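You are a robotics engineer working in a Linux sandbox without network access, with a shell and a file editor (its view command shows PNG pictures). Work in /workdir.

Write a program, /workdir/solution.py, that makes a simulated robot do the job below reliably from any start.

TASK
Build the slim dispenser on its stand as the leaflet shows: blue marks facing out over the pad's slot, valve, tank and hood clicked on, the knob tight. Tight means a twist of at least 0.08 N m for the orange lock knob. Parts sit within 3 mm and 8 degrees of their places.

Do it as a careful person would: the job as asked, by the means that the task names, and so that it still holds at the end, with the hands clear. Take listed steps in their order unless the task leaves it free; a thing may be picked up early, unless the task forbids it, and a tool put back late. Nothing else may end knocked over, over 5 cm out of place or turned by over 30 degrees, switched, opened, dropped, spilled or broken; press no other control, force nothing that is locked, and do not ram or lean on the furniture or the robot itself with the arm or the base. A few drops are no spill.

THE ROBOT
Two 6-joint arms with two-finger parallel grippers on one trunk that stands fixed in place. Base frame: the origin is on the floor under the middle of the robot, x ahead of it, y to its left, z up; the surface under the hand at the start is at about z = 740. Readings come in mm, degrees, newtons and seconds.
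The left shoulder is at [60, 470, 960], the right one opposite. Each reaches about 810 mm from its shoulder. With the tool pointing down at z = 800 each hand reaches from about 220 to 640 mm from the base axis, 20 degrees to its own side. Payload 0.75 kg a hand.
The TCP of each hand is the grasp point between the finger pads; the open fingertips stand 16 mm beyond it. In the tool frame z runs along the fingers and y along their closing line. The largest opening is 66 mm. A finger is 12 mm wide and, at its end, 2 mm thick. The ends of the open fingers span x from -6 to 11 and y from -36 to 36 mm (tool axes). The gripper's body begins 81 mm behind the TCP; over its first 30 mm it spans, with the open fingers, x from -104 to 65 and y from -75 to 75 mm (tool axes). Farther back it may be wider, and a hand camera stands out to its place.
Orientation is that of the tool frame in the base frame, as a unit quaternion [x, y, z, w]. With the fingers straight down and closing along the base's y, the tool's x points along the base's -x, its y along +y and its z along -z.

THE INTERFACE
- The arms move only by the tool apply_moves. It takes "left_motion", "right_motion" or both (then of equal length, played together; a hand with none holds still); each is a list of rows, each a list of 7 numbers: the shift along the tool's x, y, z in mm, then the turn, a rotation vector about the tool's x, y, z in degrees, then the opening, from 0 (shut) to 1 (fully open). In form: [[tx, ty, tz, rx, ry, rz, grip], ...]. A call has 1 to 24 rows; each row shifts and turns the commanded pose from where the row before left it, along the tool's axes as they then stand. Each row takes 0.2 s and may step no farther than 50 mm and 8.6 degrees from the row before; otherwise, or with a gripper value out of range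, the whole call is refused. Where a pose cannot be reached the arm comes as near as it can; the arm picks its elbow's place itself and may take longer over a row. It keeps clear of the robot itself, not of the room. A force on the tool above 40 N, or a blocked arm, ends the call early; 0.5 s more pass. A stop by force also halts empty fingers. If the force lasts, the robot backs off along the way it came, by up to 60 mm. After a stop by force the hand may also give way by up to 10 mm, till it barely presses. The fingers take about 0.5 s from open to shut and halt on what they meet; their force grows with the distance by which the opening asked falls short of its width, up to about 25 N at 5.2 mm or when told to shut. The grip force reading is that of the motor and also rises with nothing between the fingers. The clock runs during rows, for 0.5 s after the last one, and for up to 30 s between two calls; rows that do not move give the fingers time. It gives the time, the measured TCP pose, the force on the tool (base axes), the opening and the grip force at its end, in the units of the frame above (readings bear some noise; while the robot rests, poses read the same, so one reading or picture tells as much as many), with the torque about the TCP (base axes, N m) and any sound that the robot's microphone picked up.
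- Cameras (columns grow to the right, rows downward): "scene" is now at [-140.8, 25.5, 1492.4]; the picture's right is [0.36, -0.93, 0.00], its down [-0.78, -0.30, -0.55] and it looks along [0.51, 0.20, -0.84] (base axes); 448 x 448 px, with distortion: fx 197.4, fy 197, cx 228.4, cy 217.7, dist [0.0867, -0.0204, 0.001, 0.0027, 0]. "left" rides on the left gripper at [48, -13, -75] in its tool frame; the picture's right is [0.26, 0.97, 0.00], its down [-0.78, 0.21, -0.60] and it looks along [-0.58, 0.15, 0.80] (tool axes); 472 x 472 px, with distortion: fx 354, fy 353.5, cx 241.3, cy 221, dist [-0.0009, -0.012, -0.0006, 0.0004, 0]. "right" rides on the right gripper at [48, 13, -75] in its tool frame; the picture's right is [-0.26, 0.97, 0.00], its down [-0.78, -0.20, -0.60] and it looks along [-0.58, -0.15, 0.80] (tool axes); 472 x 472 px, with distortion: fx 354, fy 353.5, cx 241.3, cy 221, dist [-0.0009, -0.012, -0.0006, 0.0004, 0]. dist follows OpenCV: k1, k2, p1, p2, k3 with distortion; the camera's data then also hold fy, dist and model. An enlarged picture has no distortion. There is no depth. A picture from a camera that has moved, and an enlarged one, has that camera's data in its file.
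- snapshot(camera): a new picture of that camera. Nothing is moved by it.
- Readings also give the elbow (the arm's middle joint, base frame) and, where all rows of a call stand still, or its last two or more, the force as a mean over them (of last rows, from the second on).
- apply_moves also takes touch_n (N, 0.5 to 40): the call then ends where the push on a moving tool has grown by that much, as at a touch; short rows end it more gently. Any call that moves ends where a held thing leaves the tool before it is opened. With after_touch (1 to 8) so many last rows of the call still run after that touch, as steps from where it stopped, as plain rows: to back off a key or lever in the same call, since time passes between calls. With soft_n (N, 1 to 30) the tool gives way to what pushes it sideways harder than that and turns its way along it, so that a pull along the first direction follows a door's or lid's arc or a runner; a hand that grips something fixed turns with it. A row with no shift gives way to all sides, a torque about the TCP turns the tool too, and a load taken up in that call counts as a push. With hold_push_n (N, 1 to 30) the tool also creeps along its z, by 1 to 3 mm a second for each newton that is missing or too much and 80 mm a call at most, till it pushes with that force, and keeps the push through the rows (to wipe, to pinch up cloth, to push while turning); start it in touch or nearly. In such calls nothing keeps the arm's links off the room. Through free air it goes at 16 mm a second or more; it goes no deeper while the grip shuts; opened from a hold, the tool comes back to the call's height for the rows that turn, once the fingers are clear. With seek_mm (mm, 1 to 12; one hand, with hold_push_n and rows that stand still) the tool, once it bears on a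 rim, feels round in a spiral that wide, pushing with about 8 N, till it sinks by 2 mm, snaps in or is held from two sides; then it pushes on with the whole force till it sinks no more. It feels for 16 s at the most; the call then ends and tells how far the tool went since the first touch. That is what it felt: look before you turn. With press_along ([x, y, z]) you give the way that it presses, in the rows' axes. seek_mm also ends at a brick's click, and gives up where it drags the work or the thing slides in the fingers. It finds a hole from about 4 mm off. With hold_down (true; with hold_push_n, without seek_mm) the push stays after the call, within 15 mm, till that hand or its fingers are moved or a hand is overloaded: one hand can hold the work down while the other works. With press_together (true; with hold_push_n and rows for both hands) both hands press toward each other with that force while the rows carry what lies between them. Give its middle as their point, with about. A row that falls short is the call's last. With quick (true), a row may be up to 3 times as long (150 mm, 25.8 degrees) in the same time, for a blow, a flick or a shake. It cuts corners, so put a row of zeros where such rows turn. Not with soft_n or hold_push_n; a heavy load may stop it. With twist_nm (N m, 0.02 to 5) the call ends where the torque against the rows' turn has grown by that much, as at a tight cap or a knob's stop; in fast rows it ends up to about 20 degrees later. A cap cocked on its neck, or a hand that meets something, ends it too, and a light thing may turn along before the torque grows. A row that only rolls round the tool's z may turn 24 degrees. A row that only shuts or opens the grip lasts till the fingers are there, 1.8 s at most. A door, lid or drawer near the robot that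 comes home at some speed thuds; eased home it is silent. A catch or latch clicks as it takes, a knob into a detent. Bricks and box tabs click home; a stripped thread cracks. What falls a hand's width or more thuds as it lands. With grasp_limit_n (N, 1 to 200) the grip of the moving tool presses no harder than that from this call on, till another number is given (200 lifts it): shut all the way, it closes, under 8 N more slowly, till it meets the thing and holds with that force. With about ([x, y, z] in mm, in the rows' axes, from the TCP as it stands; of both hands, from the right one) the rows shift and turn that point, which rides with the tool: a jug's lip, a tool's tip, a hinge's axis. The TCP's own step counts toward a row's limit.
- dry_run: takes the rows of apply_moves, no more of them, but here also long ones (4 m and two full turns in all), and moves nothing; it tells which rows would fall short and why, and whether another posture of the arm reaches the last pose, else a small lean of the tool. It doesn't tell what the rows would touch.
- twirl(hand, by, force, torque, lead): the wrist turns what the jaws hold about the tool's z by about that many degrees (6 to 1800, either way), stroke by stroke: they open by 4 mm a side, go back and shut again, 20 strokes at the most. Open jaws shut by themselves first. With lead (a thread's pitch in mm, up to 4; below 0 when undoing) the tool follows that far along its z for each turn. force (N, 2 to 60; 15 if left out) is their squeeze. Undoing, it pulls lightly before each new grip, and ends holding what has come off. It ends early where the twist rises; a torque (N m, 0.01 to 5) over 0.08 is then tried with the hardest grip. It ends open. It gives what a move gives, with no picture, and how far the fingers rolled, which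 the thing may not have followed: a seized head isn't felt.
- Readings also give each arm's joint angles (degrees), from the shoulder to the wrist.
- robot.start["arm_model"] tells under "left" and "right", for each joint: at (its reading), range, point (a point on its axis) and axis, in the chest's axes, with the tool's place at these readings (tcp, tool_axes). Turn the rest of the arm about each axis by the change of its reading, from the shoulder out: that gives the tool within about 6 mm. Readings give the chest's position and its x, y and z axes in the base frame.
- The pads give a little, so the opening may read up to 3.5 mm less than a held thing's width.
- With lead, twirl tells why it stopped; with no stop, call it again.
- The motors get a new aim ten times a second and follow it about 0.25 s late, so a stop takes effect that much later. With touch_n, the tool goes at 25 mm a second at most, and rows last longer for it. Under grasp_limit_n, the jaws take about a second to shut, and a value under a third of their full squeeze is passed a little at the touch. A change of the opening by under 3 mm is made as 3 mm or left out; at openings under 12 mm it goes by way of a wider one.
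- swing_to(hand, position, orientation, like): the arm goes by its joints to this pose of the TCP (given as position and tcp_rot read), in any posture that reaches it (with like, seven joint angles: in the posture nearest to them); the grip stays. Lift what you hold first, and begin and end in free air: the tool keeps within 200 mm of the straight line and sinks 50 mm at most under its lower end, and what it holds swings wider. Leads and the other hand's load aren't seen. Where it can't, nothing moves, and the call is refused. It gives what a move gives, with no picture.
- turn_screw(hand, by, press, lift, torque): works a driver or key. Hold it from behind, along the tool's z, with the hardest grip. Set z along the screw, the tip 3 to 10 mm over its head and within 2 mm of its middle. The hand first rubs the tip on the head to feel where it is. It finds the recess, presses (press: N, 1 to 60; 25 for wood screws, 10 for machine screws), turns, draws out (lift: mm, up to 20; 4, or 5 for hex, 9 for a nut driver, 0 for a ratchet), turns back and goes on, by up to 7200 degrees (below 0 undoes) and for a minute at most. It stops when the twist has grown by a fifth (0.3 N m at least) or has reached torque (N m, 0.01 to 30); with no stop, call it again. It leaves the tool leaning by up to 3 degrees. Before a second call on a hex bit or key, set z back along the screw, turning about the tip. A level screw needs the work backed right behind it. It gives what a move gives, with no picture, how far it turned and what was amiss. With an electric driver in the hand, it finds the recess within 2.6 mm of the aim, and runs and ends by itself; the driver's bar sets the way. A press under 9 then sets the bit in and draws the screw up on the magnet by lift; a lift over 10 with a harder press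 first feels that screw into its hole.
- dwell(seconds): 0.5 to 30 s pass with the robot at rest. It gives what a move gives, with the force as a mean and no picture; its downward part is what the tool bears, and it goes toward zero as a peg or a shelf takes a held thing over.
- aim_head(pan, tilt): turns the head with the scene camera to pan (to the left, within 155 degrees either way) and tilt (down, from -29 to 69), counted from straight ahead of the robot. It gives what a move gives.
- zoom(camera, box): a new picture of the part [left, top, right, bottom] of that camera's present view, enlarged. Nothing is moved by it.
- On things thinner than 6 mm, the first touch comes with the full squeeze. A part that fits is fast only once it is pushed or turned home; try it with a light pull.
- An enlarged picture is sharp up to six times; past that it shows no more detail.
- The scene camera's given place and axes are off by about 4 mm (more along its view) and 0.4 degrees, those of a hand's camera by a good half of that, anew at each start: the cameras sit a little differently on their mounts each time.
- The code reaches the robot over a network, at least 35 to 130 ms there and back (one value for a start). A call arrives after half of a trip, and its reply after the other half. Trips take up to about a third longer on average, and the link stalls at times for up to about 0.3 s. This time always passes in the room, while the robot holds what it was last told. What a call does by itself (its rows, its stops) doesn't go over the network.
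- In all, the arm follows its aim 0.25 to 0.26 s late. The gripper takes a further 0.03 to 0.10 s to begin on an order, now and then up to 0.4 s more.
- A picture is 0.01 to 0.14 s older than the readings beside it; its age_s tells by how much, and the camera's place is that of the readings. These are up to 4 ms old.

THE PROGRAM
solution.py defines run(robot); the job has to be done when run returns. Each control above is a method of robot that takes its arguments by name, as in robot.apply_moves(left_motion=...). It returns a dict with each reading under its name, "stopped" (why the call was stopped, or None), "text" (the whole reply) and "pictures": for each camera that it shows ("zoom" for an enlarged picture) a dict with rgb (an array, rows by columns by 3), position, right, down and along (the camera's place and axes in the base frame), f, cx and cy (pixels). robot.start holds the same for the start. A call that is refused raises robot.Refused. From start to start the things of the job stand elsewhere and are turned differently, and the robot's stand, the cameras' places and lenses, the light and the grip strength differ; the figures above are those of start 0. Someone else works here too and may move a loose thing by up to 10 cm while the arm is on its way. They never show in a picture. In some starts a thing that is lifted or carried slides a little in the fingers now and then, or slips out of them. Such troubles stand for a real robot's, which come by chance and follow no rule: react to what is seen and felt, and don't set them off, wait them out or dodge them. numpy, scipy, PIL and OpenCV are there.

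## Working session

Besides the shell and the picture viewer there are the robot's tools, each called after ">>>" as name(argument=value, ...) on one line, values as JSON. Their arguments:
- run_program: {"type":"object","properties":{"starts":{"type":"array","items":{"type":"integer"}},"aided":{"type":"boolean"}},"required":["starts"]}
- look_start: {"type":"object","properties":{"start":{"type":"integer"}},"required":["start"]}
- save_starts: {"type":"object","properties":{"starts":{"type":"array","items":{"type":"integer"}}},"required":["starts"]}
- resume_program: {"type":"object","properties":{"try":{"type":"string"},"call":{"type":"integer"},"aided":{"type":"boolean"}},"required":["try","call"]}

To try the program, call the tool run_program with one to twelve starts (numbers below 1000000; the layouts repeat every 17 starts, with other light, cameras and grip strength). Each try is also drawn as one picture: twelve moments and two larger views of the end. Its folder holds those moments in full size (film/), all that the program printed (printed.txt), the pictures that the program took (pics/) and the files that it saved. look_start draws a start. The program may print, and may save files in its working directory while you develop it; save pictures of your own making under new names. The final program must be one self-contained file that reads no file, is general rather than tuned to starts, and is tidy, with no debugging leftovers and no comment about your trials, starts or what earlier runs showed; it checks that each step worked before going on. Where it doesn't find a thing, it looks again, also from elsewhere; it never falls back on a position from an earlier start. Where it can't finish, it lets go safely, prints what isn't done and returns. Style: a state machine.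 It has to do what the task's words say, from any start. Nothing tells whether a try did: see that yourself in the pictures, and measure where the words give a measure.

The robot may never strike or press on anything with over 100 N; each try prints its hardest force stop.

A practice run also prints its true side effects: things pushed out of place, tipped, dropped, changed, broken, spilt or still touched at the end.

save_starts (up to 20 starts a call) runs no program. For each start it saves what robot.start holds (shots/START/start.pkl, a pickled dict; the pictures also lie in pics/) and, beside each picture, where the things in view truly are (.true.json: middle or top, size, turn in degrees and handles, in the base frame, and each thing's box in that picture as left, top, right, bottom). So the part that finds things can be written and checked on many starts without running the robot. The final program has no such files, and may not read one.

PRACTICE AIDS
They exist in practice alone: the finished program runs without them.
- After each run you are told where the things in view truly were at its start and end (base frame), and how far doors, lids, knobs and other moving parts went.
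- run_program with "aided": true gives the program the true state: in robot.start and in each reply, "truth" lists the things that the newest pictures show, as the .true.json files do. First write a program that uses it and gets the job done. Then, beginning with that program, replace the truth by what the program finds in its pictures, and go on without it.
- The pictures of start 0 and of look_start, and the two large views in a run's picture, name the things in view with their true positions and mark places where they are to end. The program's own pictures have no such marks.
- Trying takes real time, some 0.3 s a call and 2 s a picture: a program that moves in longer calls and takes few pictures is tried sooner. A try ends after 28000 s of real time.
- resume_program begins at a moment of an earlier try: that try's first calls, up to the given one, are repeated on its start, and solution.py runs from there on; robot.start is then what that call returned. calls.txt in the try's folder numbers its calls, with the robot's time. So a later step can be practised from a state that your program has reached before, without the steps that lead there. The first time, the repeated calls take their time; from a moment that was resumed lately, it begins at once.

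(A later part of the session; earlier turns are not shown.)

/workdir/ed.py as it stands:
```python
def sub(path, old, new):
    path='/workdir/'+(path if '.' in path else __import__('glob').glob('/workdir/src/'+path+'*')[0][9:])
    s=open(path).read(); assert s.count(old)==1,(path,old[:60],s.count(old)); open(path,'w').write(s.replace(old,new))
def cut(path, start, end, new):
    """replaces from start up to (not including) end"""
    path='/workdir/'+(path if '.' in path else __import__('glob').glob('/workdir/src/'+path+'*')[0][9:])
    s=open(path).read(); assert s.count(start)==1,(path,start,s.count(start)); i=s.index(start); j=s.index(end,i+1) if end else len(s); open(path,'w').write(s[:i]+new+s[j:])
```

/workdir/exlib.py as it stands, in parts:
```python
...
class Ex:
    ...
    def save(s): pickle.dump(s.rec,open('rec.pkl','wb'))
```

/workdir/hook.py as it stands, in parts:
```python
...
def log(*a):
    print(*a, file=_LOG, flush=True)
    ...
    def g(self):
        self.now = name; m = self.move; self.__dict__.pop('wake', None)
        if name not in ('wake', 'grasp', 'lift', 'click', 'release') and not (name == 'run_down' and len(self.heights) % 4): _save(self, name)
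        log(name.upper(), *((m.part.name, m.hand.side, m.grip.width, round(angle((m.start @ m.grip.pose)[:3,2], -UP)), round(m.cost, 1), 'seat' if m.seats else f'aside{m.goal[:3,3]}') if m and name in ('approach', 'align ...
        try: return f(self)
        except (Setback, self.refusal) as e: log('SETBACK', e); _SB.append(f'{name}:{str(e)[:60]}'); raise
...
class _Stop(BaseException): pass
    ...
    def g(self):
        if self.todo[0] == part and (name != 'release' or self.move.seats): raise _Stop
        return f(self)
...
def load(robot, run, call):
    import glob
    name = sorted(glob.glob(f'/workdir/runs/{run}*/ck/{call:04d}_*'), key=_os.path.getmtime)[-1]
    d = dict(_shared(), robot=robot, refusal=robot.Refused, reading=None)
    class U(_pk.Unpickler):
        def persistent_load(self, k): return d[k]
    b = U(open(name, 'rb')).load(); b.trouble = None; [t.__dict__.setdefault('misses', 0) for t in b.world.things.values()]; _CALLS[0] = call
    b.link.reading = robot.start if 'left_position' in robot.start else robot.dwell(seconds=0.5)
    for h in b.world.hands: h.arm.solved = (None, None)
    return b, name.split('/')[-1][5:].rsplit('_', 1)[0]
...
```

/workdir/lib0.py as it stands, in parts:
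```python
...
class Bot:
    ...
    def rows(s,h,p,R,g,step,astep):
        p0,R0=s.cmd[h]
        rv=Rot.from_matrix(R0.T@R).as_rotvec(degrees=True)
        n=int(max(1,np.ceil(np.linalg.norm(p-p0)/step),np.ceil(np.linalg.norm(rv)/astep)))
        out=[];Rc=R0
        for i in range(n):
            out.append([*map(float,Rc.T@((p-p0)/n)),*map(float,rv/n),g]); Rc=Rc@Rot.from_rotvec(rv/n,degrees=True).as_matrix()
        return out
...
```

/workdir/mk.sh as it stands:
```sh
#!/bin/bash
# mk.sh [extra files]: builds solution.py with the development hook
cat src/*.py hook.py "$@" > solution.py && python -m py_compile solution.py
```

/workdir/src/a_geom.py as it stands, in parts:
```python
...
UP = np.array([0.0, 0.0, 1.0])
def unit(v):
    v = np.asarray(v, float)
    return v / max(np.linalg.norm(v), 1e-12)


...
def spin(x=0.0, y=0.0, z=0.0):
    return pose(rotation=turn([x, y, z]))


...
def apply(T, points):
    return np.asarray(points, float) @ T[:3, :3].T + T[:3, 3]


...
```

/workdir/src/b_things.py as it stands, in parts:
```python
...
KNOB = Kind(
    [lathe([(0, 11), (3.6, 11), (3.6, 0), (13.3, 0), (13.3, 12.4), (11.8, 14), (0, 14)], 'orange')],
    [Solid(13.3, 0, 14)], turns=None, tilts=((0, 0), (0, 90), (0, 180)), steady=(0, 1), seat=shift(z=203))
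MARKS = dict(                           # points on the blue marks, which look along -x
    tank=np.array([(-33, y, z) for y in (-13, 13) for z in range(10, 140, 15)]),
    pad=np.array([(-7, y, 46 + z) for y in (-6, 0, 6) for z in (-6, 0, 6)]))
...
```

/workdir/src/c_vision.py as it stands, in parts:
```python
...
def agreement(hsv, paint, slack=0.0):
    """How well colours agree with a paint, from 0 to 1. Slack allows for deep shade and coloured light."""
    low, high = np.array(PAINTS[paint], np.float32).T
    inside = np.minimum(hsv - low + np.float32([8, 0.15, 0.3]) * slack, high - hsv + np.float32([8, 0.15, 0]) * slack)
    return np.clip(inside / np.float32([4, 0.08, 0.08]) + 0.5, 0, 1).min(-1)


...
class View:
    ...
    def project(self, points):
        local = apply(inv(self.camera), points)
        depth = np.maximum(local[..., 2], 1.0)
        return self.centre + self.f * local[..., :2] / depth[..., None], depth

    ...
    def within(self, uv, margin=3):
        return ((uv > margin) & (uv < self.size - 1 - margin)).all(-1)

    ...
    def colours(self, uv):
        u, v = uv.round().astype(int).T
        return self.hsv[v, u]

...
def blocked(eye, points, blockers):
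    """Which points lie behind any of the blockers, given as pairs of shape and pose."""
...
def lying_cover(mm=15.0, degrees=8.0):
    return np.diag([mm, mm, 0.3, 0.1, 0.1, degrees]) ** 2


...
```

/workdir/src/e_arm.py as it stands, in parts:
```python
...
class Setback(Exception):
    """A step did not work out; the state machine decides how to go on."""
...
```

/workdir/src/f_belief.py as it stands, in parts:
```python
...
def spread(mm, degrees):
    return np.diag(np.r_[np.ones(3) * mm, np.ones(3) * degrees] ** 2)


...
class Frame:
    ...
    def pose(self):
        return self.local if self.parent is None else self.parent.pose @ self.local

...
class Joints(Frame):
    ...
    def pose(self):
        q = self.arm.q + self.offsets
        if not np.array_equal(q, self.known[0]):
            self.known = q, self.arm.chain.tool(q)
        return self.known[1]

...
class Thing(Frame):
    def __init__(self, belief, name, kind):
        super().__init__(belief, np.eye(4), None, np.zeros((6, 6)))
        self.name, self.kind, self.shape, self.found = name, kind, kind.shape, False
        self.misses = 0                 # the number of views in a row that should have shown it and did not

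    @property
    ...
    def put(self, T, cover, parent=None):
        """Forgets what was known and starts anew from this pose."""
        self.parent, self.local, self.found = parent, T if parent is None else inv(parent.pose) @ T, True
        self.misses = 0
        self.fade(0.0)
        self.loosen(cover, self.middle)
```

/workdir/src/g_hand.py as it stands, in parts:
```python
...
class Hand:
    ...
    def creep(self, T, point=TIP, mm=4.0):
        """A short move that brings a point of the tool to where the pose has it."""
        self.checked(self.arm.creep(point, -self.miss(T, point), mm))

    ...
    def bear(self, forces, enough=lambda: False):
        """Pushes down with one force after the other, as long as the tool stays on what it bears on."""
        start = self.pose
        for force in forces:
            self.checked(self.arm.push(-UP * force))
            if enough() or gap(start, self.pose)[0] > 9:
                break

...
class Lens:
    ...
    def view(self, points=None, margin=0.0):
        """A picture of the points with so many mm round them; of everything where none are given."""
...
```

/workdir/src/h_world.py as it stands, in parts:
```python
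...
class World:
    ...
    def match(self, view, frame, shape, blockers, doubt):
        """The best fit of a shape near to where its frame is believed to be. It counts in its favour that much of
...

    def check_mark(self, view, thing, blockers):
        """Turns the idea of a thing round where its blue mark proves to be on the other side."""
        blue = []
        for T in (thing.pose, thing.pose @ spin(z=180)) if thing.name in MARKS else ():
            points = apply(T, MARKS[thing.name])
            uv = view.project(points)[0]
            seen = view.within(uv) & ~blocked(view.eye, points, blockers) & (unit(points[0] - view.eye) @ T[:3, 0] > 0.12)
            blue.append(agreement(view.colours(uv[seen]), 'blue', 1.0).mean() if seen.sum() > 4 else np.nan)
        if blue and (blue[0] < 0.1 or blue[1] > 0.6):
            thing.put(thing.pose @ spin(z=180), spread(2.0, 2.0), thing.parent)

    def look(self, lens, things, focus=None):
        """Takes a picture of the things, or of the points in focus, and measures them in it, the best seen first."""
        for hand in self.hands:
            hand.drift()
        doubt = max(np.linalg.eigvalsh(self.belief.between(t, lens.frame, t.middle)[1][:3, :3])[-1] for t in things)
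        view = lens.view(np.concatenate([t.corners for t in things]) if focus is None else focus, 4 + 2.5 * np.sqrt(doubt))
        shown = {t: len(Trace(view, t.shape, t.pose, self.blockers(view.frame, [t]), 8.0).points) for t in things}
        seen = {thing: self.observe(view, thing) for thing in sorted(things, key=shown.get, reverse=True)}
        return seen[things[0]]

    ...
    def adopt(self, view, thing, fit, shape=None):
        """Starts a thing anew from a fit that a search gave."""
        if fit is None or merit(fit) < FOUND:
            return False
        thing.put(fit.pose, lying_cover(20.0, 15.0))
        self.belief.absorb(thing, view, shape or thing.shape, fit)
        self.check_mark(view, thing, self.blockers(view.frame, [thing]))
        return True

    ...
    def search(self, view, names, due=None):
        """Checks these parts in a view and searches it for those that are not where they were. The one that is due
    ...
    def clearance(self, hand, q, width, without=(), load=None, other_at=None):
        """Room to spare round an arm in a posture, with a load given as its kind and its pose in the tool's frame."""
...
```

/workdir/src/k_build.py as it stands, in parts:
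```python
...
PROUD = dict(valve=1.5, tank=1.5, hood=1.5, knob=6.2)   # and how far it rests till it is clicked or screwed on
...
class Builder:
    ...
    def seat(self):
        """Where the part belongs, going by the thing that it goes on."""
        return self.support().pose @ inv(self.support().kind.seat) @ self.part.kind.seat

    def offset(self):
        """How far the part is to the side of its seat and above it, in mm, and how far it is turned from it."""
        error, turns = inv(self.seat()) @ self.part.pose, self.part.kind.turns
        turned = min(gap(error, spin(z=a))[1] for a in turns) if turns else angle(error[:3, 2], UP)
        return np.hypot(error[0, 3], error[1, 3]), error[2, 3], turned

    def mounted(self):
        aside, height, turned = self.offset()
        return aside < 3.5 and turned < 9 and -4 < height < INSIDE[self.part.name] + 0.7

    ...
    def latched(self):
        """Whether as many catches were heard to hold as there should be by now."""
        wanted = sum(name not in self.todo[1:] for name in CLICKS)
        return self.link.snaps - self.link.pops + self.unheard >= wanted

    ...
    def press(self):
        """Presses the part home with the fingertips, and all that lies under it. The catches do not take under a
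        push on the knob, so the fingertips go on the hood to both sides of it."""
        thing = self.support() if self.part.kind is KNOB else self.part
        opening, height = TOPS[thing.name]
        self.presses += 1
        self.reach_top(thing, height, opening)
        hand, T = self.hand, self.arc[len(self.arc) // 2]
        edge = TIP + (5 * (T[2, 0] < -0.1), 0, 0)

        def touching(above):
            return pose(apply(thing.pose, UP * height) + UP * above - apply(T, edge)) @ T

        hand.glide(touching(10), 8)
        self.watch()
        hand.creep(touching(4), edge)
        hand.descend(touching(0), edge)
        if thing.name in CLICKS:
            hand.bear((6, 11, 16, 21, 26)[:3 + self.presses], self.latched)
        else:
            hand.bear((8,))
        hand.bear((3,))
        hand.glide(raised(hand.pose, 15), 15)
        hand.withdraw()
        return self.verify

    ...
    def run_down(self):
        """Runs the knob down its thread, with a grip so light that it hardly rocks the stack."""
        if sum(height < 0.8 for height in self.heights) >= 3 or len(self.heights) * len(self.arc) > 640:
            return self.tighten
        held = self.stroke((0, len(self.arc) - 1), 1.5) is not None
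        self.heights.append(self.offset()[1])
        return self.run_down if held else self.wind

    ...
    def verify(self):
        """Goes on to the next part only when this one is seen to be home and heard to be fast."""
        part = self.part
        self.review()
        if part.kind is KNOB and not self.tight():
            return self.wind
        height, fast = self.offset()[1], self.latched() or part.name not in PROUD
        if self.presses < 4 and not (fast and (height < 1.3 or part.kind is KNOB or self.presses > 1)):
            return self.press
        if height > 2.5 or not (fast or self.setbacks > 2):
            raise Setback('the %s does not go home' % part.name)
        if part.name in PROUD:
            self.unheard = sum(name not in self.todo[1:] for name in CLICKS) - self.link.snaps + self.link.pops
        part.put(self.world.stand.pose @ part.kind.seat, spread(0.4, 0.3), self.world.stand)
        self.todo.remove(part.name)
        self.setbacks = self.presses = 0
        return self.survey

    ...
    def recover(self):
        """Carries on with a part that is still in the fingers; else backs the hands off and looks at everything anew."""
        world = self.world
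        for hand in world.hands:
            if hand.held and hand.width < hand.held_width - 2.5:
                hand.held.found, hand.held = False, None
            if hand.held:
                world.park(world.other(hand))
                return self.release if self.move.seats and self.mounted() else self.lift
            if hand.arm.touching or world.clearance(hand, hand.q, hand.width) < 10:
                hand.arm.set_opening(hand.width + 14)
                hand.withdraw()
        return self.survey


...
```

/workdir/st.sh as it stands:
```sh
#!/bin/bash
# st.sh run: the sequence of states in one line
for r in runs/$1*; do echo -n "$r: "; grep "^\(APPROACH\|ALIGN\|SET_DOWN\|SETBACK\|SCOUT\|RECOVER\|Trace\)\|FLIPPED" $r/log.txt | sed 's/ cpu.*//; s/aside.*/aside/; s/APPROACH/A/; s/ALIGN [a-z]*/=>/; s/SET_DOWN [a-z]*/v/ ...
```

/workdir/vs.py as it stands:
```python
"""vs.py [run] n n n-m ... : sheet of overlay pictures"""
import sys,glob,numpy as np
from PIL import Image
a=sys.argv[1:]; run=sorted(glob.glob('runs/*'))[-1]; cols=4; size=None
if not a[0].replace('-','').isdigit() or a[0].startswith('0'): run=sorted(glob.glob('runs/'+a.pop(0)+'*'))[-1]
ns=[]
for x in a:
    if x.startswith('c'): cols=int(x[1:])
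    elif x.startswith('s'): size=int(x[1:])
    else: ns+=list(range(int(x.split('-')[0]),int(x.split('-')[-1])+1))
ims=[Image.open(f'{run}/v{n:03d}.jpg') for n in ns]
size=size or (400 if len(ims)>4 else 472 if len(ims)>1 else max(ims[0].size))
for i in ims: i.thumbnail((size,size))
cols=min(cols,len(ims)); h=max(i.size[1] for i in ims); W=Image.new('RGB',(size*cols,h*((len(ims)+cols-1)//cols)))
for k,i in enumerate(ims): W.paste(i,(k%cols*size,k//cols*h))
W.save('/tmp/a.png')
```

```bash
cd /workdir && ./st.sh 040 | cut -c1-900; cat > sm.sh <<'EOF'
#!/bin/bash
# sm.sh RUN from-pattern to-pattern: states, sounds and truth between two patterns
grep "^[A-Z]\|heard\|TRUE" runs/$1*/log.txt | sed 's/ cpu[0-9]*//; s/lag.*heard/heard/' | cut -c1-110 | awk "/$2/{f=1} f{print} f&&/$3/{exit}"
EOF
chmod +x sm.sh; ./sm.sh 040_start0 "INSERT tank" "APPROACH pad"
```

```text
runs/040_start0: A nozzle L 24 25 0.0;=> L 24.2 25 0.0;A pump L 28 35 0.1;=> L 28.1 36 0.1;A valve R 22 35 0.6;=> R 22.0 35 0.6;A tank L 59 35 3.7;=> L 59.8 35 1.6;SETBACK the tank does not go home;RECOVER;      FLIPPED tank;A tank L 56 0 2.6;=> L 56.9 1 1.4;A pad L 46 55 3.6;=> L 46.5 54 1.3;      FLIPPED tank;      FLIPPED tank;      FLIPPED tank;A strainer L 40.6 25 0.0;SETBACK a pose lies out of reach;RECOVER;SETBACK a pose lies out of reach;RECOVER;SETBACK a pose lies out of reach;RECOVER;SETBACK a pose lies out of reach;RECOVER;SETBACK a pose lies out of reach;RECOVER;SETBACK a pose lies out of reach;RECOVER;SETBACK a pose lies out of reach;RECOVER;SETBACK a pose lies out of reach;RECOVER;SETBACK a pose lies out of reach;RECOVER;SETBACK the L arm was stopped: left hand out of reach, approached as f;RECOVER;SETBACK the L arm was stopped: left hand out of reach, approached as f;RECOV
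runs/040_start1: A nozzle R 24 35 0.3;=> R 24.2 35 0.3;A pump R 28 35 0.3;=> R 28.0 35 0.2;A valve R 22 35 0.2;=> R 21.9 35 0.2;A tank L 59 35 9.8 aside;v L 59.9 35 6.1 aside;A tank L 56 55 2.7;=> L 56.9 55 1.6;A pad R 46 35 1.5;=> R 46.4 36 1.4;A strainer R 40.6 45 0.6;=> R 41.0 44 0.3;A hood L 56 15 6.7 aside;v L 56.3 14 6.1 aside;A hood R 56 45 2.0;=> R 56.5 46 2.1;=> R 56.5 46 2.1;=> R 56.5 46 2.1;A knob L 26.6 45 0.7;=> L 27.3 45 0.5;
runs/040_start2: A nozzle L 24 25 0.0;=> L 23.9 25 0.0;A pump R 28 35 0.4;=> R 27.9 35 0.4;A valve R 22 35 0.4;=> R 21.8 36 0.3;A tank L 59 35 7.8 aside;v L 59.6 35 5.0 aside;A tank L 56 35 0.4;=> L 56.8 35 0.4;      FLIPPED tank;SETBACK a pose lies out of reach;RECOVER;      FLIPPED tank;=> L 56.8 35 0.2;      FLIPPED tank;SETBACK a pose lies out of reach;RECOVER;      FLIPPED tank;=> L 56.8 36 0.2;      FLIPPED tank;SETBACK a pose lies out of reach;RECOVER;      FLIPPED tank;=> L 56.8 35 0.2;      FLIPPED tank;SETBACK a pose lies out of reach;RECOVER;      FLIPPED tank;=> L 56.8 35 0.2;      FLIPPED tank;SETBACK a pose lies out of reach;RECOVER;      FLIPPED tank;=> L 56.8 35 0.2;      FLIPPED tank;SETBACK a pose lies out of reach;RECOVER;      FLIPPED tank;=> L 56.8 35 0.2;      FLIPPED tank;SETBACK a pose lies out of reach;RECOVER;      FLIPPED tank;=> L 56.8 35 0.2;      FLIPPED tan
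runs/040_start7: A nozzle L 24 35 1.6;=> L 23.9 35 0.1;A pump L 28 25 0.0;=> L 27.8 26 0.0;A valve L 22 35 0.4;=> L 21.9 35 0.1;A tank R 59 20 6.3;=> R 59.7 19 3.4;A pad L 46 45 1.5;=> L 46.3 44 1.2;A strainer L 40.6 25 0.0;=> L 41.0 26 0.0;A hood L 56 25 0.5;=> L 56.4 25 0.3;=> L 56.4 25 0.3;A knob L 26.6 25 0.0;=> L 27.3 24 0.0;
INSERT tank [ 0.6 14.3  0.3] 1 0 #231
   TRUE  body(419, 90, 853, 1)
CLICK tank [0.5 2.  0.5] 1 0 #242
RELEASE tank [3.9 1.4 1.4] 1 0 #246
VERIFY tank [3.9 1.4 1.4] 1 0 #248
   TRUE  body(420, 90, 853, 0)
PRESS tank [0.2 2.  0.6] 1 0 #250
VERIFY tank [0.4 1.6 0.7] 1 0 #268
PRESS tank [0.5 1.3 0.4] 1 0 #269
VERIFY tank [0.3 1.5 0.2] 1 0 #288
   TRUE  body(420, 90, 852, 0)
PRESS tank [ 0.  -0.1  0.4] 1 0 #289
VERIFY tank [0.2 0.5 0.2] 1 0 #306
PRESS tank [ 0.3 -0.1  0.5] 1 0 #307
VERIFY tank [0.3 0.8 0.3] 1 0 #325
SETBACK the tank does not go home
RECOVER #326
SURVEY #326
PLAN #333
APPROACH tank left 56 0 2.6 seat #333
GRASP #336
LIFT #345
   TRUE  body(419, 92, 885, 1)
CARRY #347
   TRUE  body(419, 91, 946, 1)
ALIGN tank left 56.9 1 1.4 seat #353
   TRUE  body(419, 91, 947, 1)
   TRUE  body(420, 89, 938, 0)
   TRUE  body(417, 91, 876, 1)
   TRUE  body(419, 92, 871, 1)
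   TRUE  body(420, 91, 866, 1)
INSERT tank [ 0.6 13.4  0.6] 1 0 #368
   TRUE  body(420, 91, 853, 1)
CLICK tank [0.3 1.8 0.8] 1 0 #379
  t440 l4 at[416.4  90.8 905.4] heard: snap
RELEASE tank [3.1 0.5 1.3] 2 0 #382
VERIFY tank [3.1 0.5 1.3] 2 0 #384
   TRUE  body(420, 90, 852, 0)
SURVEY #386
PLAN #396
APPROACH pad left 46 55 3.6 seat #396
```

```bash
cd /workdir && L=runs/040_start0/log.txt; a=$(grep -n "^CLICK tank" $L | head -1 | cut -d: -f1); b=$(grep -n "^SETBACK the tank" $L | head -1 | cut -d: -f1); sed -n "${a},${b}p" $L | grep -v "None\|stand" | grep "^[A-Z]\|l4\|r4" | sed 's/ w[0-9.]*//' | cut -c1-130; grep -B3 FLIPPED $L | cut -c1-150 | head -16;  grep -B2 -A2 FLIPPED runs/040_start2/log.txt | cut -c1-150 | head -12
```

```text
CLICK tank [0.5 2.  0.5] 1 0 cpu42 #242
  t279 l4 at[419.6 112.8 932.9] lag[ -6.4   5.7 -26.1   3.2   1.1  -0.9] F[-1.1  1.3 15.2]   
  t281 l4 at[419.8 113.3 932.6] lag[-10.    9.6 -39.3   5.    1.5  -1.4] F[-1.2 -0.1 23.7]   
  t282 l4 at[419.8 112.9 932.4] lag[-13.   14.3 -52.5   6.6   2.   -2.2] F[-1.   1.4 33.2]   
  t284 l4 at[419.2 112.9 933.3] lag[-0.6  0.5 -5.   0.7  0.1 -0.1] F[0.7 0.4 3.4]   
RELEASE tank [3.9 1.4 1.4] 1 0 cpu42 #246
VERIFY tank [3.9 1.4 1.4] 1 0 cpu42 #248
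PRESS tank [0.2 2.  0.6] 1 0 cpu43 #250
  t309 l4 at[419.9  89.2 946.2] lag[ -1.3   2.4 -18.1   1.9   1.1  -0.2] F[-2.   1.3 11.1]   
  t310 l4 at[419.6  89.2 945.9] lag[ -4.1   5.4 -26.8   2.8   2.2  -0.1] F[ 0.8 -0.7 17.6]   
  t312 l4 at[419.5  89.3 945.7] lag[ -5.7   6.9 -35.7   3.8   2.8  -0. ] F[ 1.4 -1.3 23.6]   
  t313 l4 at[419.6  89.2 945.6] lag[ -7.2   8.6 -44.5   4.6   3.8  -0.2] F[ 1.7 -1.8 27.3]   
  t315 l4 at[419.5  89.3 946.1] lag[ -2.2   2.4 -13.5   1.4   0.8  -0.2] F[ 0.6 -1.7 10.9]   
VERIFY tank [0.4 1.6 0.7] 1 0 cpu45 #268
PRESS tank [0.5 1.3 0.4] 1 0 cpu45 #269
  t329 l4 at[423.2  88.8 946.2] lag[ -1.9   2.8 -17.4   1.9   1.2   0.1] F[ 1.3 -0.9 12.5]   
  t331 l4 at[423.3  88.7 946. ] lag[ -3.4   4.7 -26.1   2.8   1.8   0.1] F[ 1.3 -0.3 18.1]   
  t332 l4 at[423.   88.7 945.1] lag[ -4.3   6.1 -34.2   3.4   2.7   0.1] F[ 1.7 -3.6 23.2]   
  t334 l4 at[423.   88.7 945.1] lag[ -5.9   7.6 -43.9   4.5   3.4   0.1] F[-1.2  0.4 30. ]   
  t335 l4 at[423.   88.7 945.1] lag[ -7.2   9.1 -52.7   5.2   4.1   0.1] F[-3.   3.  30.9]   
  t337 l4 at[422.8  88.8 945.3] lag[ -1.3   1.8 -12.3   1.4   0.6   0.1] F[-2.3  1.6  7.7]   
VERIFY tank [0.3 1.5 0.2] 1 0 cpu46 #288
PRESS tank [ 0.  -0.1  0.4] 1 0 cpu46 #289
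  t349 l4 at[422.6  87.6 945.3] lag[ -2.8   1.6 -15.    1.6   0.9   0.1] F[ 1.4 -1.6 10.6]   
  t351 l4 at[422.7  87.6 945.2] lag[ -3.3   3.3 -25.9   2.6   1.8   0.1] F[ 0.   0.5 17.1]   
  t352 l4 at[422.7  87.6 945.1] lag[ -4.4   4.7 -34.7   3.4   2.4   0.1] F[-3.2  2.7 21.6]   
  t354 l4 at[422.8  87.5 945.1] lag[ -5.7   6.2 -43.6   4.1   3.4   0.1] F[-1.3  1.8 29.4]   
  t355 l4 at[422.9  87.4 945. ] lag[ -7.    7.6 -52.3   5.    4.    0.1] F[-2.7  1.4 35.5]   
  t357 l4 at[422.7  87.5 945.3] lag[ -1.5   0.9 -12.3   1.2   0.6   0.1] F[ 1.7 -1.4 11.8]   
VERIFY tank [0.2 0.5 0.2] 1 0 cpu47 #306
PRESS tank [ 0.3 -0.1  0.5] 1 0 cpu47 #307
  t370 l4 at[422.8  88.9 945.3] lag[ -1.3   2.1 -17.6   1.9   1.1   0.2] F[-0.6  0.3 10.6]   
  t372 l4 at[422.8  88.9 945.2] lag[ -2.7   4.1 -26.4   2.6   1.8   0.2] F[-1.8  1.4 17. ]   
  t373 l4 at[422.9  88.8 945.1] lag[ -4.2   5.8 -35.2   3.4   2.6   0.2] F[-0.7  0.3 23.2]   
  t375 l4 at[422.9  88.8 945.1] lag[ -5.5   7.2 -44.1   4.2   3.2   0.2] F[-4.   3.1 25. ]   
  t376 l4 at[423.   88.7 945. ] lag[ -6.6   8.6 -52.8   5.1   4.1   0.2] F[-3.   3.4 34.5]   
  t378 l4 at[422.9  88.8 945.2] lag[ -0.7   1.3 -12.5   1.1   0.5   0.2] F[-1.1 -0.1 10.3]   
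VERIFY tank [0.3 0.8 0.3] 1 0 cpu48 #325
SETBACK the tank does not go home
RECOVER cpu48 #326
SURVEY cpu48 #326
  t384 l15 at[ 291.4  468.4 1052. ] lag[-1.   0.5 -1.3  1.2 -0.   0.4] F[ 1.  -0.6  1.5] w36.0   
      FLIPPED tank
--
      143 True pad s=0.76 p=0.99 v=0.92 d=[ 0.  -0.1 -0.   0.1  0.3 -0.5]  seat[-0.4 -2.5 49.5] [-1.   0.5 -1.2] inhand[-0.1 -0.2 -0.2] [1.  0.6 0.7]
      143 True tank s=0.80 p=0.67 v=0.30 d=[ 0.3 -0.4  0.1 -0.1 -0.1  0.2]  seat[0.  0.  0.1] [0.  0.  0.1]
      143 None stand 
      FLIPPED tank
--
      144 True pad s=0.66 p=0.94 v=0.79 d=[ 1.  -0.3  0.2  0.1 -0.   1.4]  seat[ 0.  -2.4 49.6] [-0.9  0.5 -0.1] inhand[-0.2 -0.2  0. ] [0.7 0.6 0.5]
  t500 l5 at[369.1  94.8 863.6] lag[ 0.4  3.2 -6.8  0.5  0.4  0.3] F[-0.3 -0.6  1.4] w45.0   
      145 True pad s=0.77 p=0.99 v=0.93 d=[-0.2 -0.   0.1  0.1  0.2 -0.3]  seat[-1.   0.5 31.3] [-1.4  0.3 -0.3] inhand[-0.2 -0.2  0. ] [0.8 0.6 0.6]
      FLIPPED tank
      145 True tank s=0.76 p=0.43 v=0.18 d=[ 0.1 -0.3 -0.7  0.  -0.3  0.1]  seat[ 0.5 -0.3 -0.5] [ 0.1 -0.3  0.1]
      145 None stand 
      97 None stand 
      98 True stand s=0.73 p=1.00 v=0.70 d=[ 0.1  0.  -0.   0.1  0.   0.1] 
      FLIPPED tank
      98 True tank s=0.78 p=0.95 v=0.80 d=[-0.2 -0.2  0.3 -0.1  0.  -0.1]  seat[ 1.  -0.3 19.4] [   0.1   -0.4 -179.6] inhand[ 2.2  0.4 -1.3] [102.3  
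SETBACK a pose lies out of reach
--
  t291 l5 at[474.4  47.5 958.6] lag[-0.7 -3.9 21.  -2.1 -1.2 -0.7] F[-0.6  0.6 -3.1] w55.3   
   TRUE  body(472, 42, 904, 1)
      FLIPPED tank
      99 True tank s=0.60 p=0.50 v=0.67 d=[-0.3  0.1 -0.   0.3  0.3 -0.5]  seat[ 2.   0.7 51.9] [0.3 0.1 0.3] inhand[0.3 0.  0. ] [-0.   0.5 -0. ]
CARRY cpu50 #259
--
```

```bash
cd /workdir && cat > pz.py <<'EOF'
import sys,glob,re,numpy as np
for p in sys.argv[1:]:
  for run in sorted(glob.glob('runs/'+p+'*')):
    cur=None; rows=[]; true=''
    def out():
        if cur and rows and 'valve' not in cur: print(run[5:], cur, ' '.join(rows))
    for l in open(run+'/log.txt'):
        if re.match('[A-Z]',l):
            out(); rows=[]; z0=None
            cur=' '.join(l.split()[:2])+' '+re.sub(r' +',' ',re.search(r'\[.*\]',l).group()) if l.startswith(('CLICK','PRESS')) and '[' in l else None
        m=re.match(r'  t\d+ [lr]4 at\[(.*?)\] lag\[(.*?)\] F\[(.*?)\]',l)
        if cur and m:
            at,lag,F=(np.array(g.split(),float) for g in m.groups())
            if F[2]<5 and z0 is None: continue
            if z0 is None: z0=at[2]
            rows.append(f'{F[2]:.0f}({F[0]:.0f},{F[1]:.0f}):{at[2]-z0:.1f}'+('*' if 'snap' in l else '')+('P' if 'pop' in l else ''))
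    out()
EOF
python pz.py 023 027 03 040 | cut -c1-190
```

```text
030_start9 CLICK tank [0.1 1.8 0.6] 15(-3,-1):0.0 20(0,4):-0.7* 4(2,1):-0.4
031_start9 CLICK tank [0.3 1.4 1.1] 15(-2,-1):0.0 21(2,3):-0.5* 1(2,3):-0.1
031_start9 CLICK hood [0.5 1.6 0.7] 14(-2,2):0.0 22(-3,4):-0.8* 4(-4,6):-0.3
031_start9 PRESS knob [1.6 1.8 0.9] 8(-1,1):0.0 15(1,-1):-0.5 19(-3,-0):-2.2 24(-3,2):-2.5
031_start9 PRESS knob [1.1 2.2 2.1] 9(-2,2):0.0 15(-2,1):-0.4 20(-2,2):-1.5 26(-3,1):-1.8 30(-4,2):-1.9
031_start9 PRESS knob [1.7 2.5 2.1] 9(-2,1):0.0 15(-2,2):-0.5 20(-2,3):-1.3 24(-2,2):-2.0 29(-5,4):-2.7
032_start9 CLICK tank [0.3 1.6 1.2] 16(-1,0):0.0 20(5,6):-0.9* 3(3,1):-0.7P
032_start9 CLICK hood [0.6 2.4 2.2] 14(1,0):0.0 21(3,-4):-1.5* 2(0,-1):-1.0
032_start9 PRESS knob [1. 0.1 0.4] 10(-2,3):0.0 16(-1,2):-0.4 21(-1,0):-1.8 28(-2,3):-2.2 32(-5,4):-2.4
033_start9 CLICK tank [0.6 1.6 0.4] 16(-2,-3):0.0 22(-1,2):-1.0* 3(-1,-1):-0.7
033_start9 CLICK hood [0.4 2.2 1.9] 15(1,0):0.0 20(3,-5):-1.6* -1(1,-2):-1.2
037_start4 CLICK tank [0.6 1.9 0.9] 17(1,-0):0.0 22(1,-2):-0.6* 1(0,-0):-0.5
037_start9 CLICK tank [0.5 2.1 1.5] 15(-2,0):0.0 22(-1,-1):-0.9 28(-1,-2):-1.1 4(2,-1):-0.4
038_start9 PRESS tank [0.1 1.7 0.9] 12(-2,2):0.0 17(-2,2):-0.6 20(0,-0):-1.5* 11(-0,0):-1.1
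039_start9 CLICK hood [0.3 1.8 2.4] 15(2,-2):0.0 22(3,-3):-0.7 28(1,-1):-0.9 4(-0,-2):-0.4
039_start9 PRESS hood [0.5 1.4 1.2] 10(-1,2):0.0 15(-1,1):-0.4 20(-1,1):-1.5* 7(-2,2):-1.0
039_start9 PRESS knob [1.5 1. 0.7] 10(-2,2):0.0 16(-1,0):-0.6 20(1,-1):-1.9* 5(0,0):-1.1
040_start0 CLICK tank [0.5 2. 0.5] 15(-1,1):0.0 24(-1,-0):-0.3 33(-1,1):-0.5 3(1,0):0.4
040_start0 PRESS tank [0.2 2. 0.6] 11(-2,1):0.0 18(1,-1):-0.3 24(1,-1):-0.5 27(2,-2):-0.6 11(1,-2):-0.1
040_start0 PRESS tank [0.5 1.3 0.4] 12(1,-1):0.0 18(1,-0):-0.2 23(2,-4):-1.1 30(-1,0):-1.1 31(-3,3):-1.1 8(-2,2):-0.9
040_start0 PRESS tank [ 0. -0.1 0.4] 11(1,-2):0.0 17(0,0):-0.1 22(-3,3):-0.2 29(-1,2):-0.2 36(-3,1):-0.3 12(2,-1):0.0
040_start0 PRESS tank [ 0.3 -0.1 0.5] 11(-1,0):0.0 17(-2,1):-0.1 23(-1,0):-0.2 25(-4,3):-0.2 34(-3,3):-0.3 10(-1,-0):-0.1
040_start0 CLICK tank [0.3 1.8 0.8] 14(0,-2):0.0 19(4,-6):-1.2* 2(4,-4):-1.1
040_start1 CLICK tank [1. 1.9 1.4] 14(-0,0):0.0 22(0,0):-1.1* 3(-2,2):-1.0
040_start1 CLICK hood [1.3 1. 0.7] 15(1,0):0.0 21(0,-0):-1.1* 4(-0,2):-0.8
040_start1 PRESS knob [1.2 0.3 0.4] 10(-3,-2):0.0 15(-3,-3):-0.2 22(-3,-3):-1.4* 6(-4,-3):-0.9
040_start7 CLICK tank [0.7 1.5 0.9] 16(-4,-3):0.0 23(-13,-16):-1.4* 2(-7,-8):-1.1
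040_start7 CLICK hood [1.4 0.8 1.2] 17(1,0):0.0 22(6,-5):-1.5* 7(4,-4):-1.2
040_start7 PRESS knob [0.7 1.2 1.4] 13(1,-0):0.0 17(-1,1):-0.4 24(4,-3):-1.4* 12(1,-1):-1.1
```

```bash
cd /workdir && python vs.py 040_start2 96 97 98 99 c4 s330 && cp /tmp/a.png /tmp/a1.png && python vs.py 040_start0 143 144 145 146 c4 s330 && python - <<'EOF'
from PIL import Image
a,b=Image.open('/tmp/a1.png'),Image.open('/tmp/a.png')
W=Image.new('RGB',(a.width,a.height+b.height)); W.paste(a,(0,0)); W.paste(b,(0,a.height)); W.save('/tmp/a.png')
EOF
```

```text
(no output)
```

View /tmp/a.png

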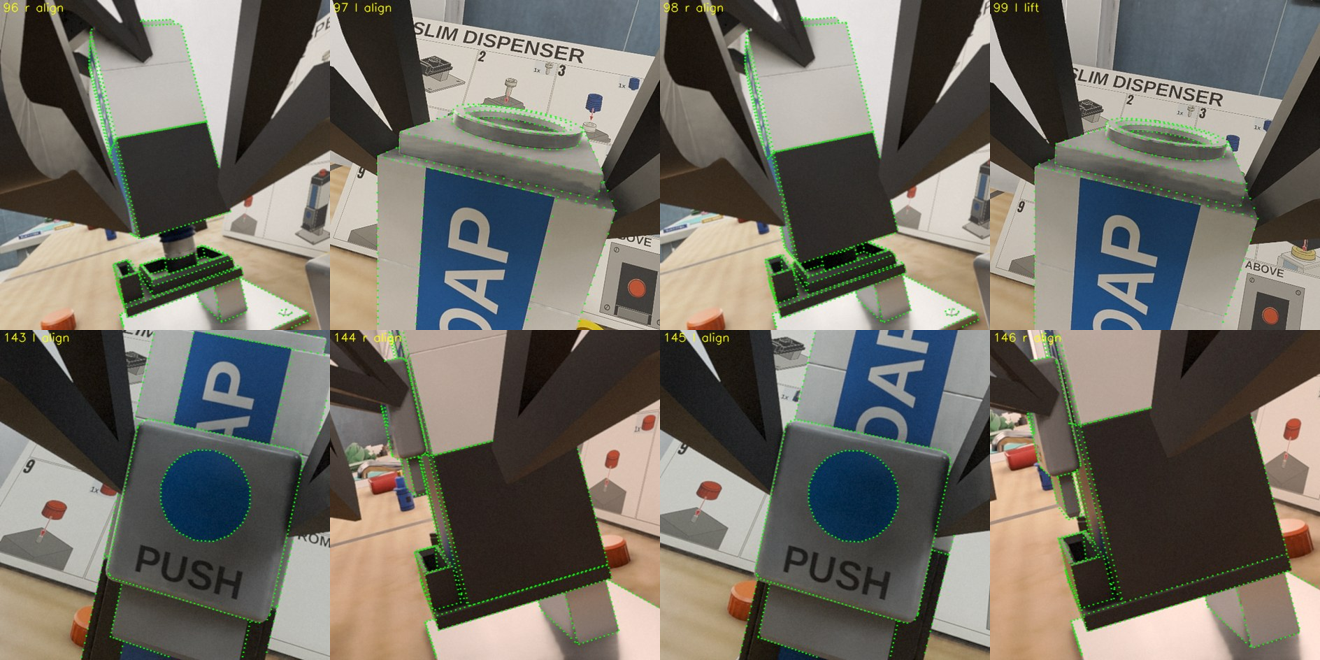

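```bash
cd /workdir && ./sm.sh 040_start1 "INSERT pad" "APPROACH str"; grep " pad s=" runs/040_start1/log.txt | tail -4 | cut -c1-140; for r in 040_start1 040_start7; do ./sm.sh $r "^TIGHTEN" "SURVEY" | sed 's/0\.\([0-9][0-9]\)[0-9]*/.\1/g' | tr '\n' ';' | cut -c1-900; echo; grep "^RUN_DOWN\|TRUE" runs/$r/log.txt | sed 's/cpu.*//' | awk '/^RUN_DOWN/{f=1} f' | grep -o "knob(.*)\|knob \[.*\]" | sed 's/knob([0-9-]*, [0-9-]*, /(/' | tr '\n' ' ' | tail -c 600; echo; done
```

```text
INSERT pad [ 0.5 20.2  1.1] 2 0 #313
RELEASE pad [0.3 0.2 0.8] 2 0 #325
VERIFY pad [0.3 0.2 0.8] 2 0 #327
SURVEY #329
PLAN #337
APPROACH strainer right 40.6 45 0.6 seat #337
      126 True pad s=0.70 p=1.00 v=0.58 d=[ 0.4 -0.2 -0.3 -0.2 -0.6  0. ]  seat[-0.1  0.3 -0.2] [ 0.4  0.8 -0.4] inhand[ 0.2  0.  -0.3] [-0.
      127 True pad s=0.87 p=0.94 v=0.81 d=[-0.2  0.   0.2  0.1  0.2  0. ]  seat[-0.1  0.2  0.1] [ 0.1  0.8 -0.2] inhand[ 0.1  0.  -0.2] [-0.
      128 False pad s=0.45 p=0.98 v=0.77 d=[-4.4  0.1  0.  -0.5 -1.8 -0.3]  seat[-0.1  0.3  0.2] [-0.   0.8 -0.2]
      129 True pad s=0.93 p=1.00 v=0.81 d=[-3.5  0.3  0.7  0.  -5.7  0.2]  seat[-0.1  0.6  0.7] [-0.  -4.7  0. ]
TIGHTEN [1.8 0.1 1.2] None [] #742;   TRUE  knob(520, -10, 950, 0, -39);TIGHTEN [ 1.4 -0.2  1.2] .04 [] #750;  t990 r2 at[519.8 -23.2 962.6] heard: pop;  t991 r2 at[519.  -23.3 960.4] heard: snap;TIGHTEN [ 1.3 -0.4  1.1] .04 [0.1] #757;   TRUE  knob(520, -10, 950, 0, -57);  t998 r1 at[526.  -24.8 972.7] heard: pop;TIGHTEN [ 1.4 -0.3  1.1] .04 [.12] #766;   TRUE  body(520, -10, 853, 0) hood(520, -10, 936, 0) knob(520, -10, 951, 0, -56);TIGHTEN [ 1.3 -0.3  1.2] .04 [.08] #774;VERIFY knob [ 1.2 -0.3  1.2] 5 3 #784;   TRUE  knob(520, -10, 951, 0, -57);PRESS knob [1.2 0.3 0.4] 5 3 #785;  t1039 r4 at[523.7 -24.2 962.3] heard: snap;VERIFY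 knob [ 0.7 -0.1  0.3] 6 3 #800;   TRUE  body(520, -10, 852, 0) hood(520, -10, 935, 0) knob(520, -10, 950, 0, -57);SURVEY #801;

.3] (954, 0, -81) knob [1.8 3.8 1.3] (954, 0, -172) knob [1.9 3.6 1.2] (954, 0, 100) knob [1.9 3.4 1.2] (953, 0, 8) knob [1.9 3.1 1.2] (953, 0, -79) knob [2.  2.8 1.2] (953, 0, -160) knob [1.9 2.7 1.2] (953, 0, 110) knob [1.7 2.4 1.3] (952, 0, 9) knob [1.9 2.1 1.1] (952, 0, -78) knob [2.  1.9 1.2] (952, 0, -167) knob [1.7 1.6 1.3] (952, 0, 101) knob [1.8 1.4 1.2] (951, 0, 14) knob [1.7 1.  1.2] (951, 0, -77) knob [1.9 0.9 1.2] (951, 0, -164) knob [1.8 0.6 1.2] (951, 0, 105) knob [2.  0.4 1.2] (950, 0, 13) knob [1.8 0.1 1.2] (950, 0, -39) (950, 0, -57) (951, 0, -56) (951, 0, -57) (950, 0, -57) 
TIGHTEN [0.6 1.6 0.7] None [] #669;   TRUE  knob(470, 140, 952, 0, 25);TIGHTEN [1.1 1.4 1.6] .04 [] #677;TIGHTEN [1.2 1.4 1.8] .04 [.06] #686;   TRUE  knob(470, 140, 952, 0, 21);TIGHTEN [1.2 1.4 1.8] .04 [.11] #694;   TRUE  knob(470, 140, 951, 0, 18);TIGHTEN [1.2 1.4 1.8] .04 [.07] #703;TIGHTEN [1.1 1.4 1.9] .04 [.09] #711;   TRUE  knob(470, 140, 951, 0, 16);TIGHTEN [1.1 1.4 1.9] .04 [.11] #720;   TRUE  knob(470, 140, 951, 0, 12);VERIFY knob [1.2 1.3 1.9] 4 2 #730;PRESS knob [0.7 1.2 1.4] 4 2 #731;  t1062 l4 at[470.5 133.4 958.9] heard: snap;VERIFY knob [0.5 1.7 0.9] 5 2 #745;   TRUE  body(470, 140, 852, 0) hood(470, 140, 935, 0) knob(470, 140, 950, 0, 12);SURVEY #746;

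0.6 7.2 0.6] (956, 0, 17) knob [0.6 6.7 0.6] (956, 0, -159) knob [0.6 6.2 0.6] (956, 0, 27) knob [0.6 5.7 0.6] (955, 0, -144) knob [0.6 5.2 0.5] (955, 0, 40) knob [0.6 4.7 0.6] (954, 0, -139) knob [0.6 4.2 0.7] (954, 0, 40) knob [0.6 3.7 0.6] (953, 0, -140) knob [0.6 3.2 0.6] (953, 0, 40) knob [0.6 2.7 0.6] (952, 0, -139) knob [0.6 2.2 0.7] (952, 0, 40) knob [0.6 1.8 0.6] (952, 0, 29) knob [0.6 1.7 0.6] (952, 0, 27) (952, 0, 28) knob [1.  2.1 1.7] knob [0.6 1.6 0.9] (952, 0, 26) knob [0.5 1.6 0.8] knob [0.6 1.6 0.7] (952, 0, 25) (952, 0, 21) (951, 0, 18) (951, 0, 16) (951, 0, 12) (950, 0, 12) 
```

```bash
cd /workdir && cat > e1.py <<'EOF'
from ed import *
sub('f', "        self.misses = 0                 # the number of views in a row that should have shown it and did not", "        self.misses = 0                 # the number of views in a row that should have shown it and did not\n        self.marked = False             # whether its blue mark has been seen")
cut('h', "    def check_mark(self", "    def look(self", '''    def check_mark(self, view, thing, blockers):
        """Turns the idea of a thing round where its blue mark proves to be on the other side. Glare can hide a mark,
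        so one that has been seen is not doubted again."""
        if thing.name not in MARKS or thing.marked:
            return
        blue = []
        for T in (thing.pose, thing.pose @ spin(z=180)):
            points = apply(T, MARKS[thing.name])
            uv = view.project(points)[0]
            seen = view.within(uv) & ~blocked(view.eye, points, blockers) & (unit(points[0] - view.eye) @ T[:3, 0] > 0.12)
            blue.append(agreement(view.colours(uv[seen]), 'blue', 1.0).mean() if seen.sum() > 4 else np.nan)
        thing.marked = blue[0] > 0.6 or blue[1] > 0.6
        if blue[0] < 0.1 or blue[1] > 0.6:
            thing.put(thing.pose @ spin(z=180), spread(2.0, 2.0), thing.parent)

''')
sub('h', "        thing.put(fit.pose, lying_cover(20.0, 15.0))\n", "        thing.put(fit.pose, lying_cover(20.0, 15.0))\n        thing.marked = False\n")
sub('k', """            hand.bear((8,))
""", """            hand.bear((3,))
            hand.creep(pose((apply(self.seat(), UP * height) - apply(thing.pose, UP * height)) * (1, 1, 0)) @ hand.pose)
            hand.bear((8,))
""")
sub('k', '''push on the knob, so the fingertips go on the hood to both sides of it."""''', '''push on the knob, so the fingertips go on the hood to both sides of it. A loose part is also set upright."""''')
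sub('k', """        if sum(height < 0.8 for height in self.heights) >= 3 or len(self.heights) * len(self.arc) > 640:
""", """        stalled = len(self.heights) > 3 and self.heights[-4] - 0.3 < self.heights[-1] < 3
        if stalled or len(self.heights) * len(self.arc) > 700:
""")
cut('k', "        height, fast = self.offset()[1]", "            raise Setback('the %s does not go home'", """        (_, height, turned), fast = self.offset(), self.latched() or part.name not in PROUD
        if self.presses < 4 and not (fast and (height < 1.3 and turned < 3.5 or part.kind is KNOB or self.presses > 1)):
            return self.press
        if height > 2.5 + (part.kind is KNOB) or not (fast or self.setbacks > 2):
""")
sub('k', """                return self.release if self.move.seats and self.mounted() else self.lift
""", """                if self.move.seats and self.mounted():
                    return self.release
                low = world.clearance(hand, hand.q, hand.width, [hand.held], (hand.held.kind, hand.held.local)) < 10
                return self.lift if low else self.carry
""")
sub('hook.py', "[t.__dict__.setdefault('misses', 0) for t in b.world.things.values()]", "[t.__dict__.setdefault(k, 0) for t in b.world.things.values() for k in ('misses', 'marked')]")
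EOF
python e1.py; ./mk.sh
```

```text
(no output)
```

>>> run_program(starts=[0,2,3,5], aided=true)

```text
start 0: the program ran to its end; ended at 413 s after 374 calls; force stops 0; side effects: sd tank is still touched; picture: runs/041_start0/film.png
truly, at the start (base frame, mm): white nozzle middle [514.0, 60.0, 760.0], turned 84.0 degrees; blue pump middle [325.0, -100.0, 784.0], turned -90.0 degrees; grey push pad middle [435.0, -55.0, 775.0], turned -90.0 degrees; yellow strainer middle [294.0, 137.0, 758.0], turned -11.0 degrees; red valve middle [325.0, -150.0, 776.0], turned -90.0 degrees; dispenser tank body middle [354.0, 383.0, 768.0], turned -151.0 degrees; tank hood middle [439.0, 263.0, 757.0], turned 47.0 degrees; orange lock knob middle [500.0, 157.0, 747.0], turned 177.0 degrees
truly, at the end (base frame, mm): white nozzle middle [420.0, 91.0, 782.0], turned 53.0 degrees; blue pump middle [421.0, 91.0, 812.0], turned -114.0 degrees; grey push pad middle [435.0, -55.0, 775.0], turned -90.0 degrees; yellow strainer middle [294.0, 137.0, 758.0], turned -11.0 degrees; dispenser tank body middle [421.0, 91.0, 884.0], turned 89.0 degrees; tank hood middle [439.0, 263.0, 757.0], turned 47.0 degrees; orange lock knob middle [500.0, 157.0, 747.0], turned 177.0 degrees; dispenser leaflet middle [639.0, 90.0, 873.0], turned -90.0 degrees
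truly, parts that move: light switch rocker turns from -7 (shut) to 7 (open) degrees: 7 at the start, 7 to 7 on the way, 7 at the end
Not fitted: tank, pad, strainer, hood, knob; no clear way for the left arm.
snaps 1 pops 0 unheard 0 twists [] strokes 0 0
SETBACKS | verify:the tank does not go home | carry:no clear way for the left arm | carry:no clear way for the left arm | carry:no clear way for the left arm | carry:no clear way for the left arm | carry:no clear way for the left arm | carry:no clear way for the left arm | carry:no clear way for the left arm | carry:no clear way for the left arm | carry:no clear way for the left arm | carry:no clear way for the left arm | carry:no clear way for the left arm | carry:no clear way for the left arm | carry:no clear way for the left arm

start 2: the program ran to its end; ended at 1039 s after 810 calls; force stops 0; side effects: none; picture: runs/041_start2/film.png
truly, at the start (base frame, mm): white nozzle middle [371.0, 28.0, 760.0], turned 140.0 degrees; blue pump middle [375.0, -150.0, 784.0], turned -90.0 degrees; grey push pad middle [485.0, -105.0, 775.0], turned -90.0 degrees; yellow strainer middle [548.0, -35.0, 758.0], turned 92.0 degrees; red valve middle [375.0, -200.0, 776.0], turned -90.0 degrees; dispenser tank body middle [491.0, 191.0, 768.0], turned 64.0 degrees; tank hood middle [577.0, 357.0, 757.0], turned -77.0 degrees; orange lock knob middle [370.0, 107.0, 747.0], turned 50.0 degrees; dispenser leaflet middle [695.0, 39.0, 873.0], turned -90.0 degrees; blue cartridge middle [450.0, 520.0, 772.0], turned -90.0 degrees
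truly, at the end (base frame, mm): white nozzle middle [470.0, 41.0, 782.0], turned 174.0 degrees; grey push pad middle [429.0, 40.0, 807.0], turned -90.0 degrees; dispenser tank body middle [470.0, 40.0, 852.0], turned -91.0 degrees; tank hood middle [470.0, 40.0, 935.0], turned -90.0 degrees; orange lock knob middle [470.0, 40.0, 950.0], turned 100.0 degrees; blue cartridge middle [450.0, 520.0, 772.0], turned -90.0 degrees; chrome push cap middle [490.0, 690.0, 861.0], turned -90.0 degrees
truly, parts that move: light switch rocker turns from -7 (shut) to 7 (open) degrees: 7 at the start, 7 to 7 on the way, 7 at the end
The dispenser is built.
snaps 4 pops 1 unheard 0 twists [0.11, 0.11, 0.1, 0.1, 0.14] strokes 21 5
SETBACKS | grasp:the hood is not where it was | grasp:the hood is not where it was | grasp:the hood does not show in the fingers

start 3: the program ran to its end; ended at 1080 s after 871 calls; force stops 0; side effects: none; picture: runs/041_start3/film.png
truly, at the start (base frame, mm): white nozzle middle [583.0, -214.0, 760.0], turned 34.0 degrees; blue pump middle [425.0, -200.0, 784.0], turned -90.0 degrees; grey push pad middle [535.0, -155.0, 775.0], turned -90.0 degrees; yellow strainer middle [414.0, -81.0, 758.0], turned 160.0 degrees; red valve middle [425.0, -250.0, 776.0], turned -90.0 degrees; dispenser tank body middle [376.0, 305.0, 768.0], turned -2.0 degrees; tank hood middle [507.0, 302.0, 757.0], turned 7.0 degrees; orange lock knob middle [357.0, 119.0, 747.0], turned 76.0 degrees; dispenser leaflet middle [703.0, 81.0, 873.0], turned -83.0 degrees
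truly, at the end (base frame, mm): grey push pad middle [478.0, -10.0, 808.0], turned -90.0 degrees; yellow strainer middle [520.0, -9.0, 919.0], turned -127.0 degrees; dispenser tank body middle [520.0, -10.0, 852.0], turned -91.0 degrees; tank hood middle [520.0, -10.0, 935.0], turned 90.0 degrees; orange lock knob middle [520.0, -10.0, 950.0], turned 109.0 degrees; chrome push cap middle [540.0, 640.0, 861.0], turned -90.0 degrees; blue cartridge middle [500.0, 470.0, 772.0], turned -90.0 degrees
truly, parts that move: light switch rocker turns from -7 (shut) to 7 (open) degrees: 7 at the start, 7 to 7 on the way, 7 at the end
The dispenser is built.
snaps 6 pops 3 unheard 0 twists [0.09, 0.04, 0.08, 0.1, 0.11, 0.12] strokes 27 6

start 5: the program ran to its end; ended at 1118 s after 963 calls; force stops 0; side effects: none; picture: runs/041_start5/film.png
truly, at the start (base frame, mm): white nozzle middle [510.0, -241.0, 760.0], turned 144.0 degrees; blue pump middle [425.0, -200.0, 784.0], turned -90.0 degrees; grey push pad middle [535.0, -155.0, 775.0], turned -90.0 degrees; yellow strainer middle [701.0, 289.0, 758.0], turned 122.0 degrees; red valve middle [425.0, -250.0, 776.0], turned -90.0 degrees; dispenser tank body middle [387.0, 56.0, 768.0], turned -179.0 degrees; tank hood middle [405.0, 367.0, 757.0], turned 54.0 degrees; orange lock knob middle [513.0, 101.0, 747.0], turned 19.0 degrees; dispenser leaflet middle [700.0, 9.0, 873.0], turned -95.0 degrees
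truly, at the end (base frame, mm): grey push pad middle [479.0, -10.0, 807.0], turned -90.0 degrees; yellow strainer middle [520.0, -10.0, 919.0], turned 119.0 degrees; dispenser tank body middle [520.0, -10.0, 852.0], turned -91.0 degrees; tank hood middle [520.0, -10.0, 935.0], turned -91.0 degrees; orange lock knob middle [520.0, -10.0, 950.0], turned 39.0 degrees; chrome push cap middle [540.0, 640.0, 861.0], turned -90.0 degrees; blue cartridge middle [500.0, 470.0, 772.0], turned -90.0 degrees
truly, parts that move: light switch rocker turns from -7 (shut) to 7 (open) degrees: 7 at the start, 7 to 7 on the way, 7 at the end
The dispenser is built.
snaps 6 pops 3 unheard 0 twists [0.14, 0.15] strokes 25 2
SETBACKS | insert:the hood does not go in
```

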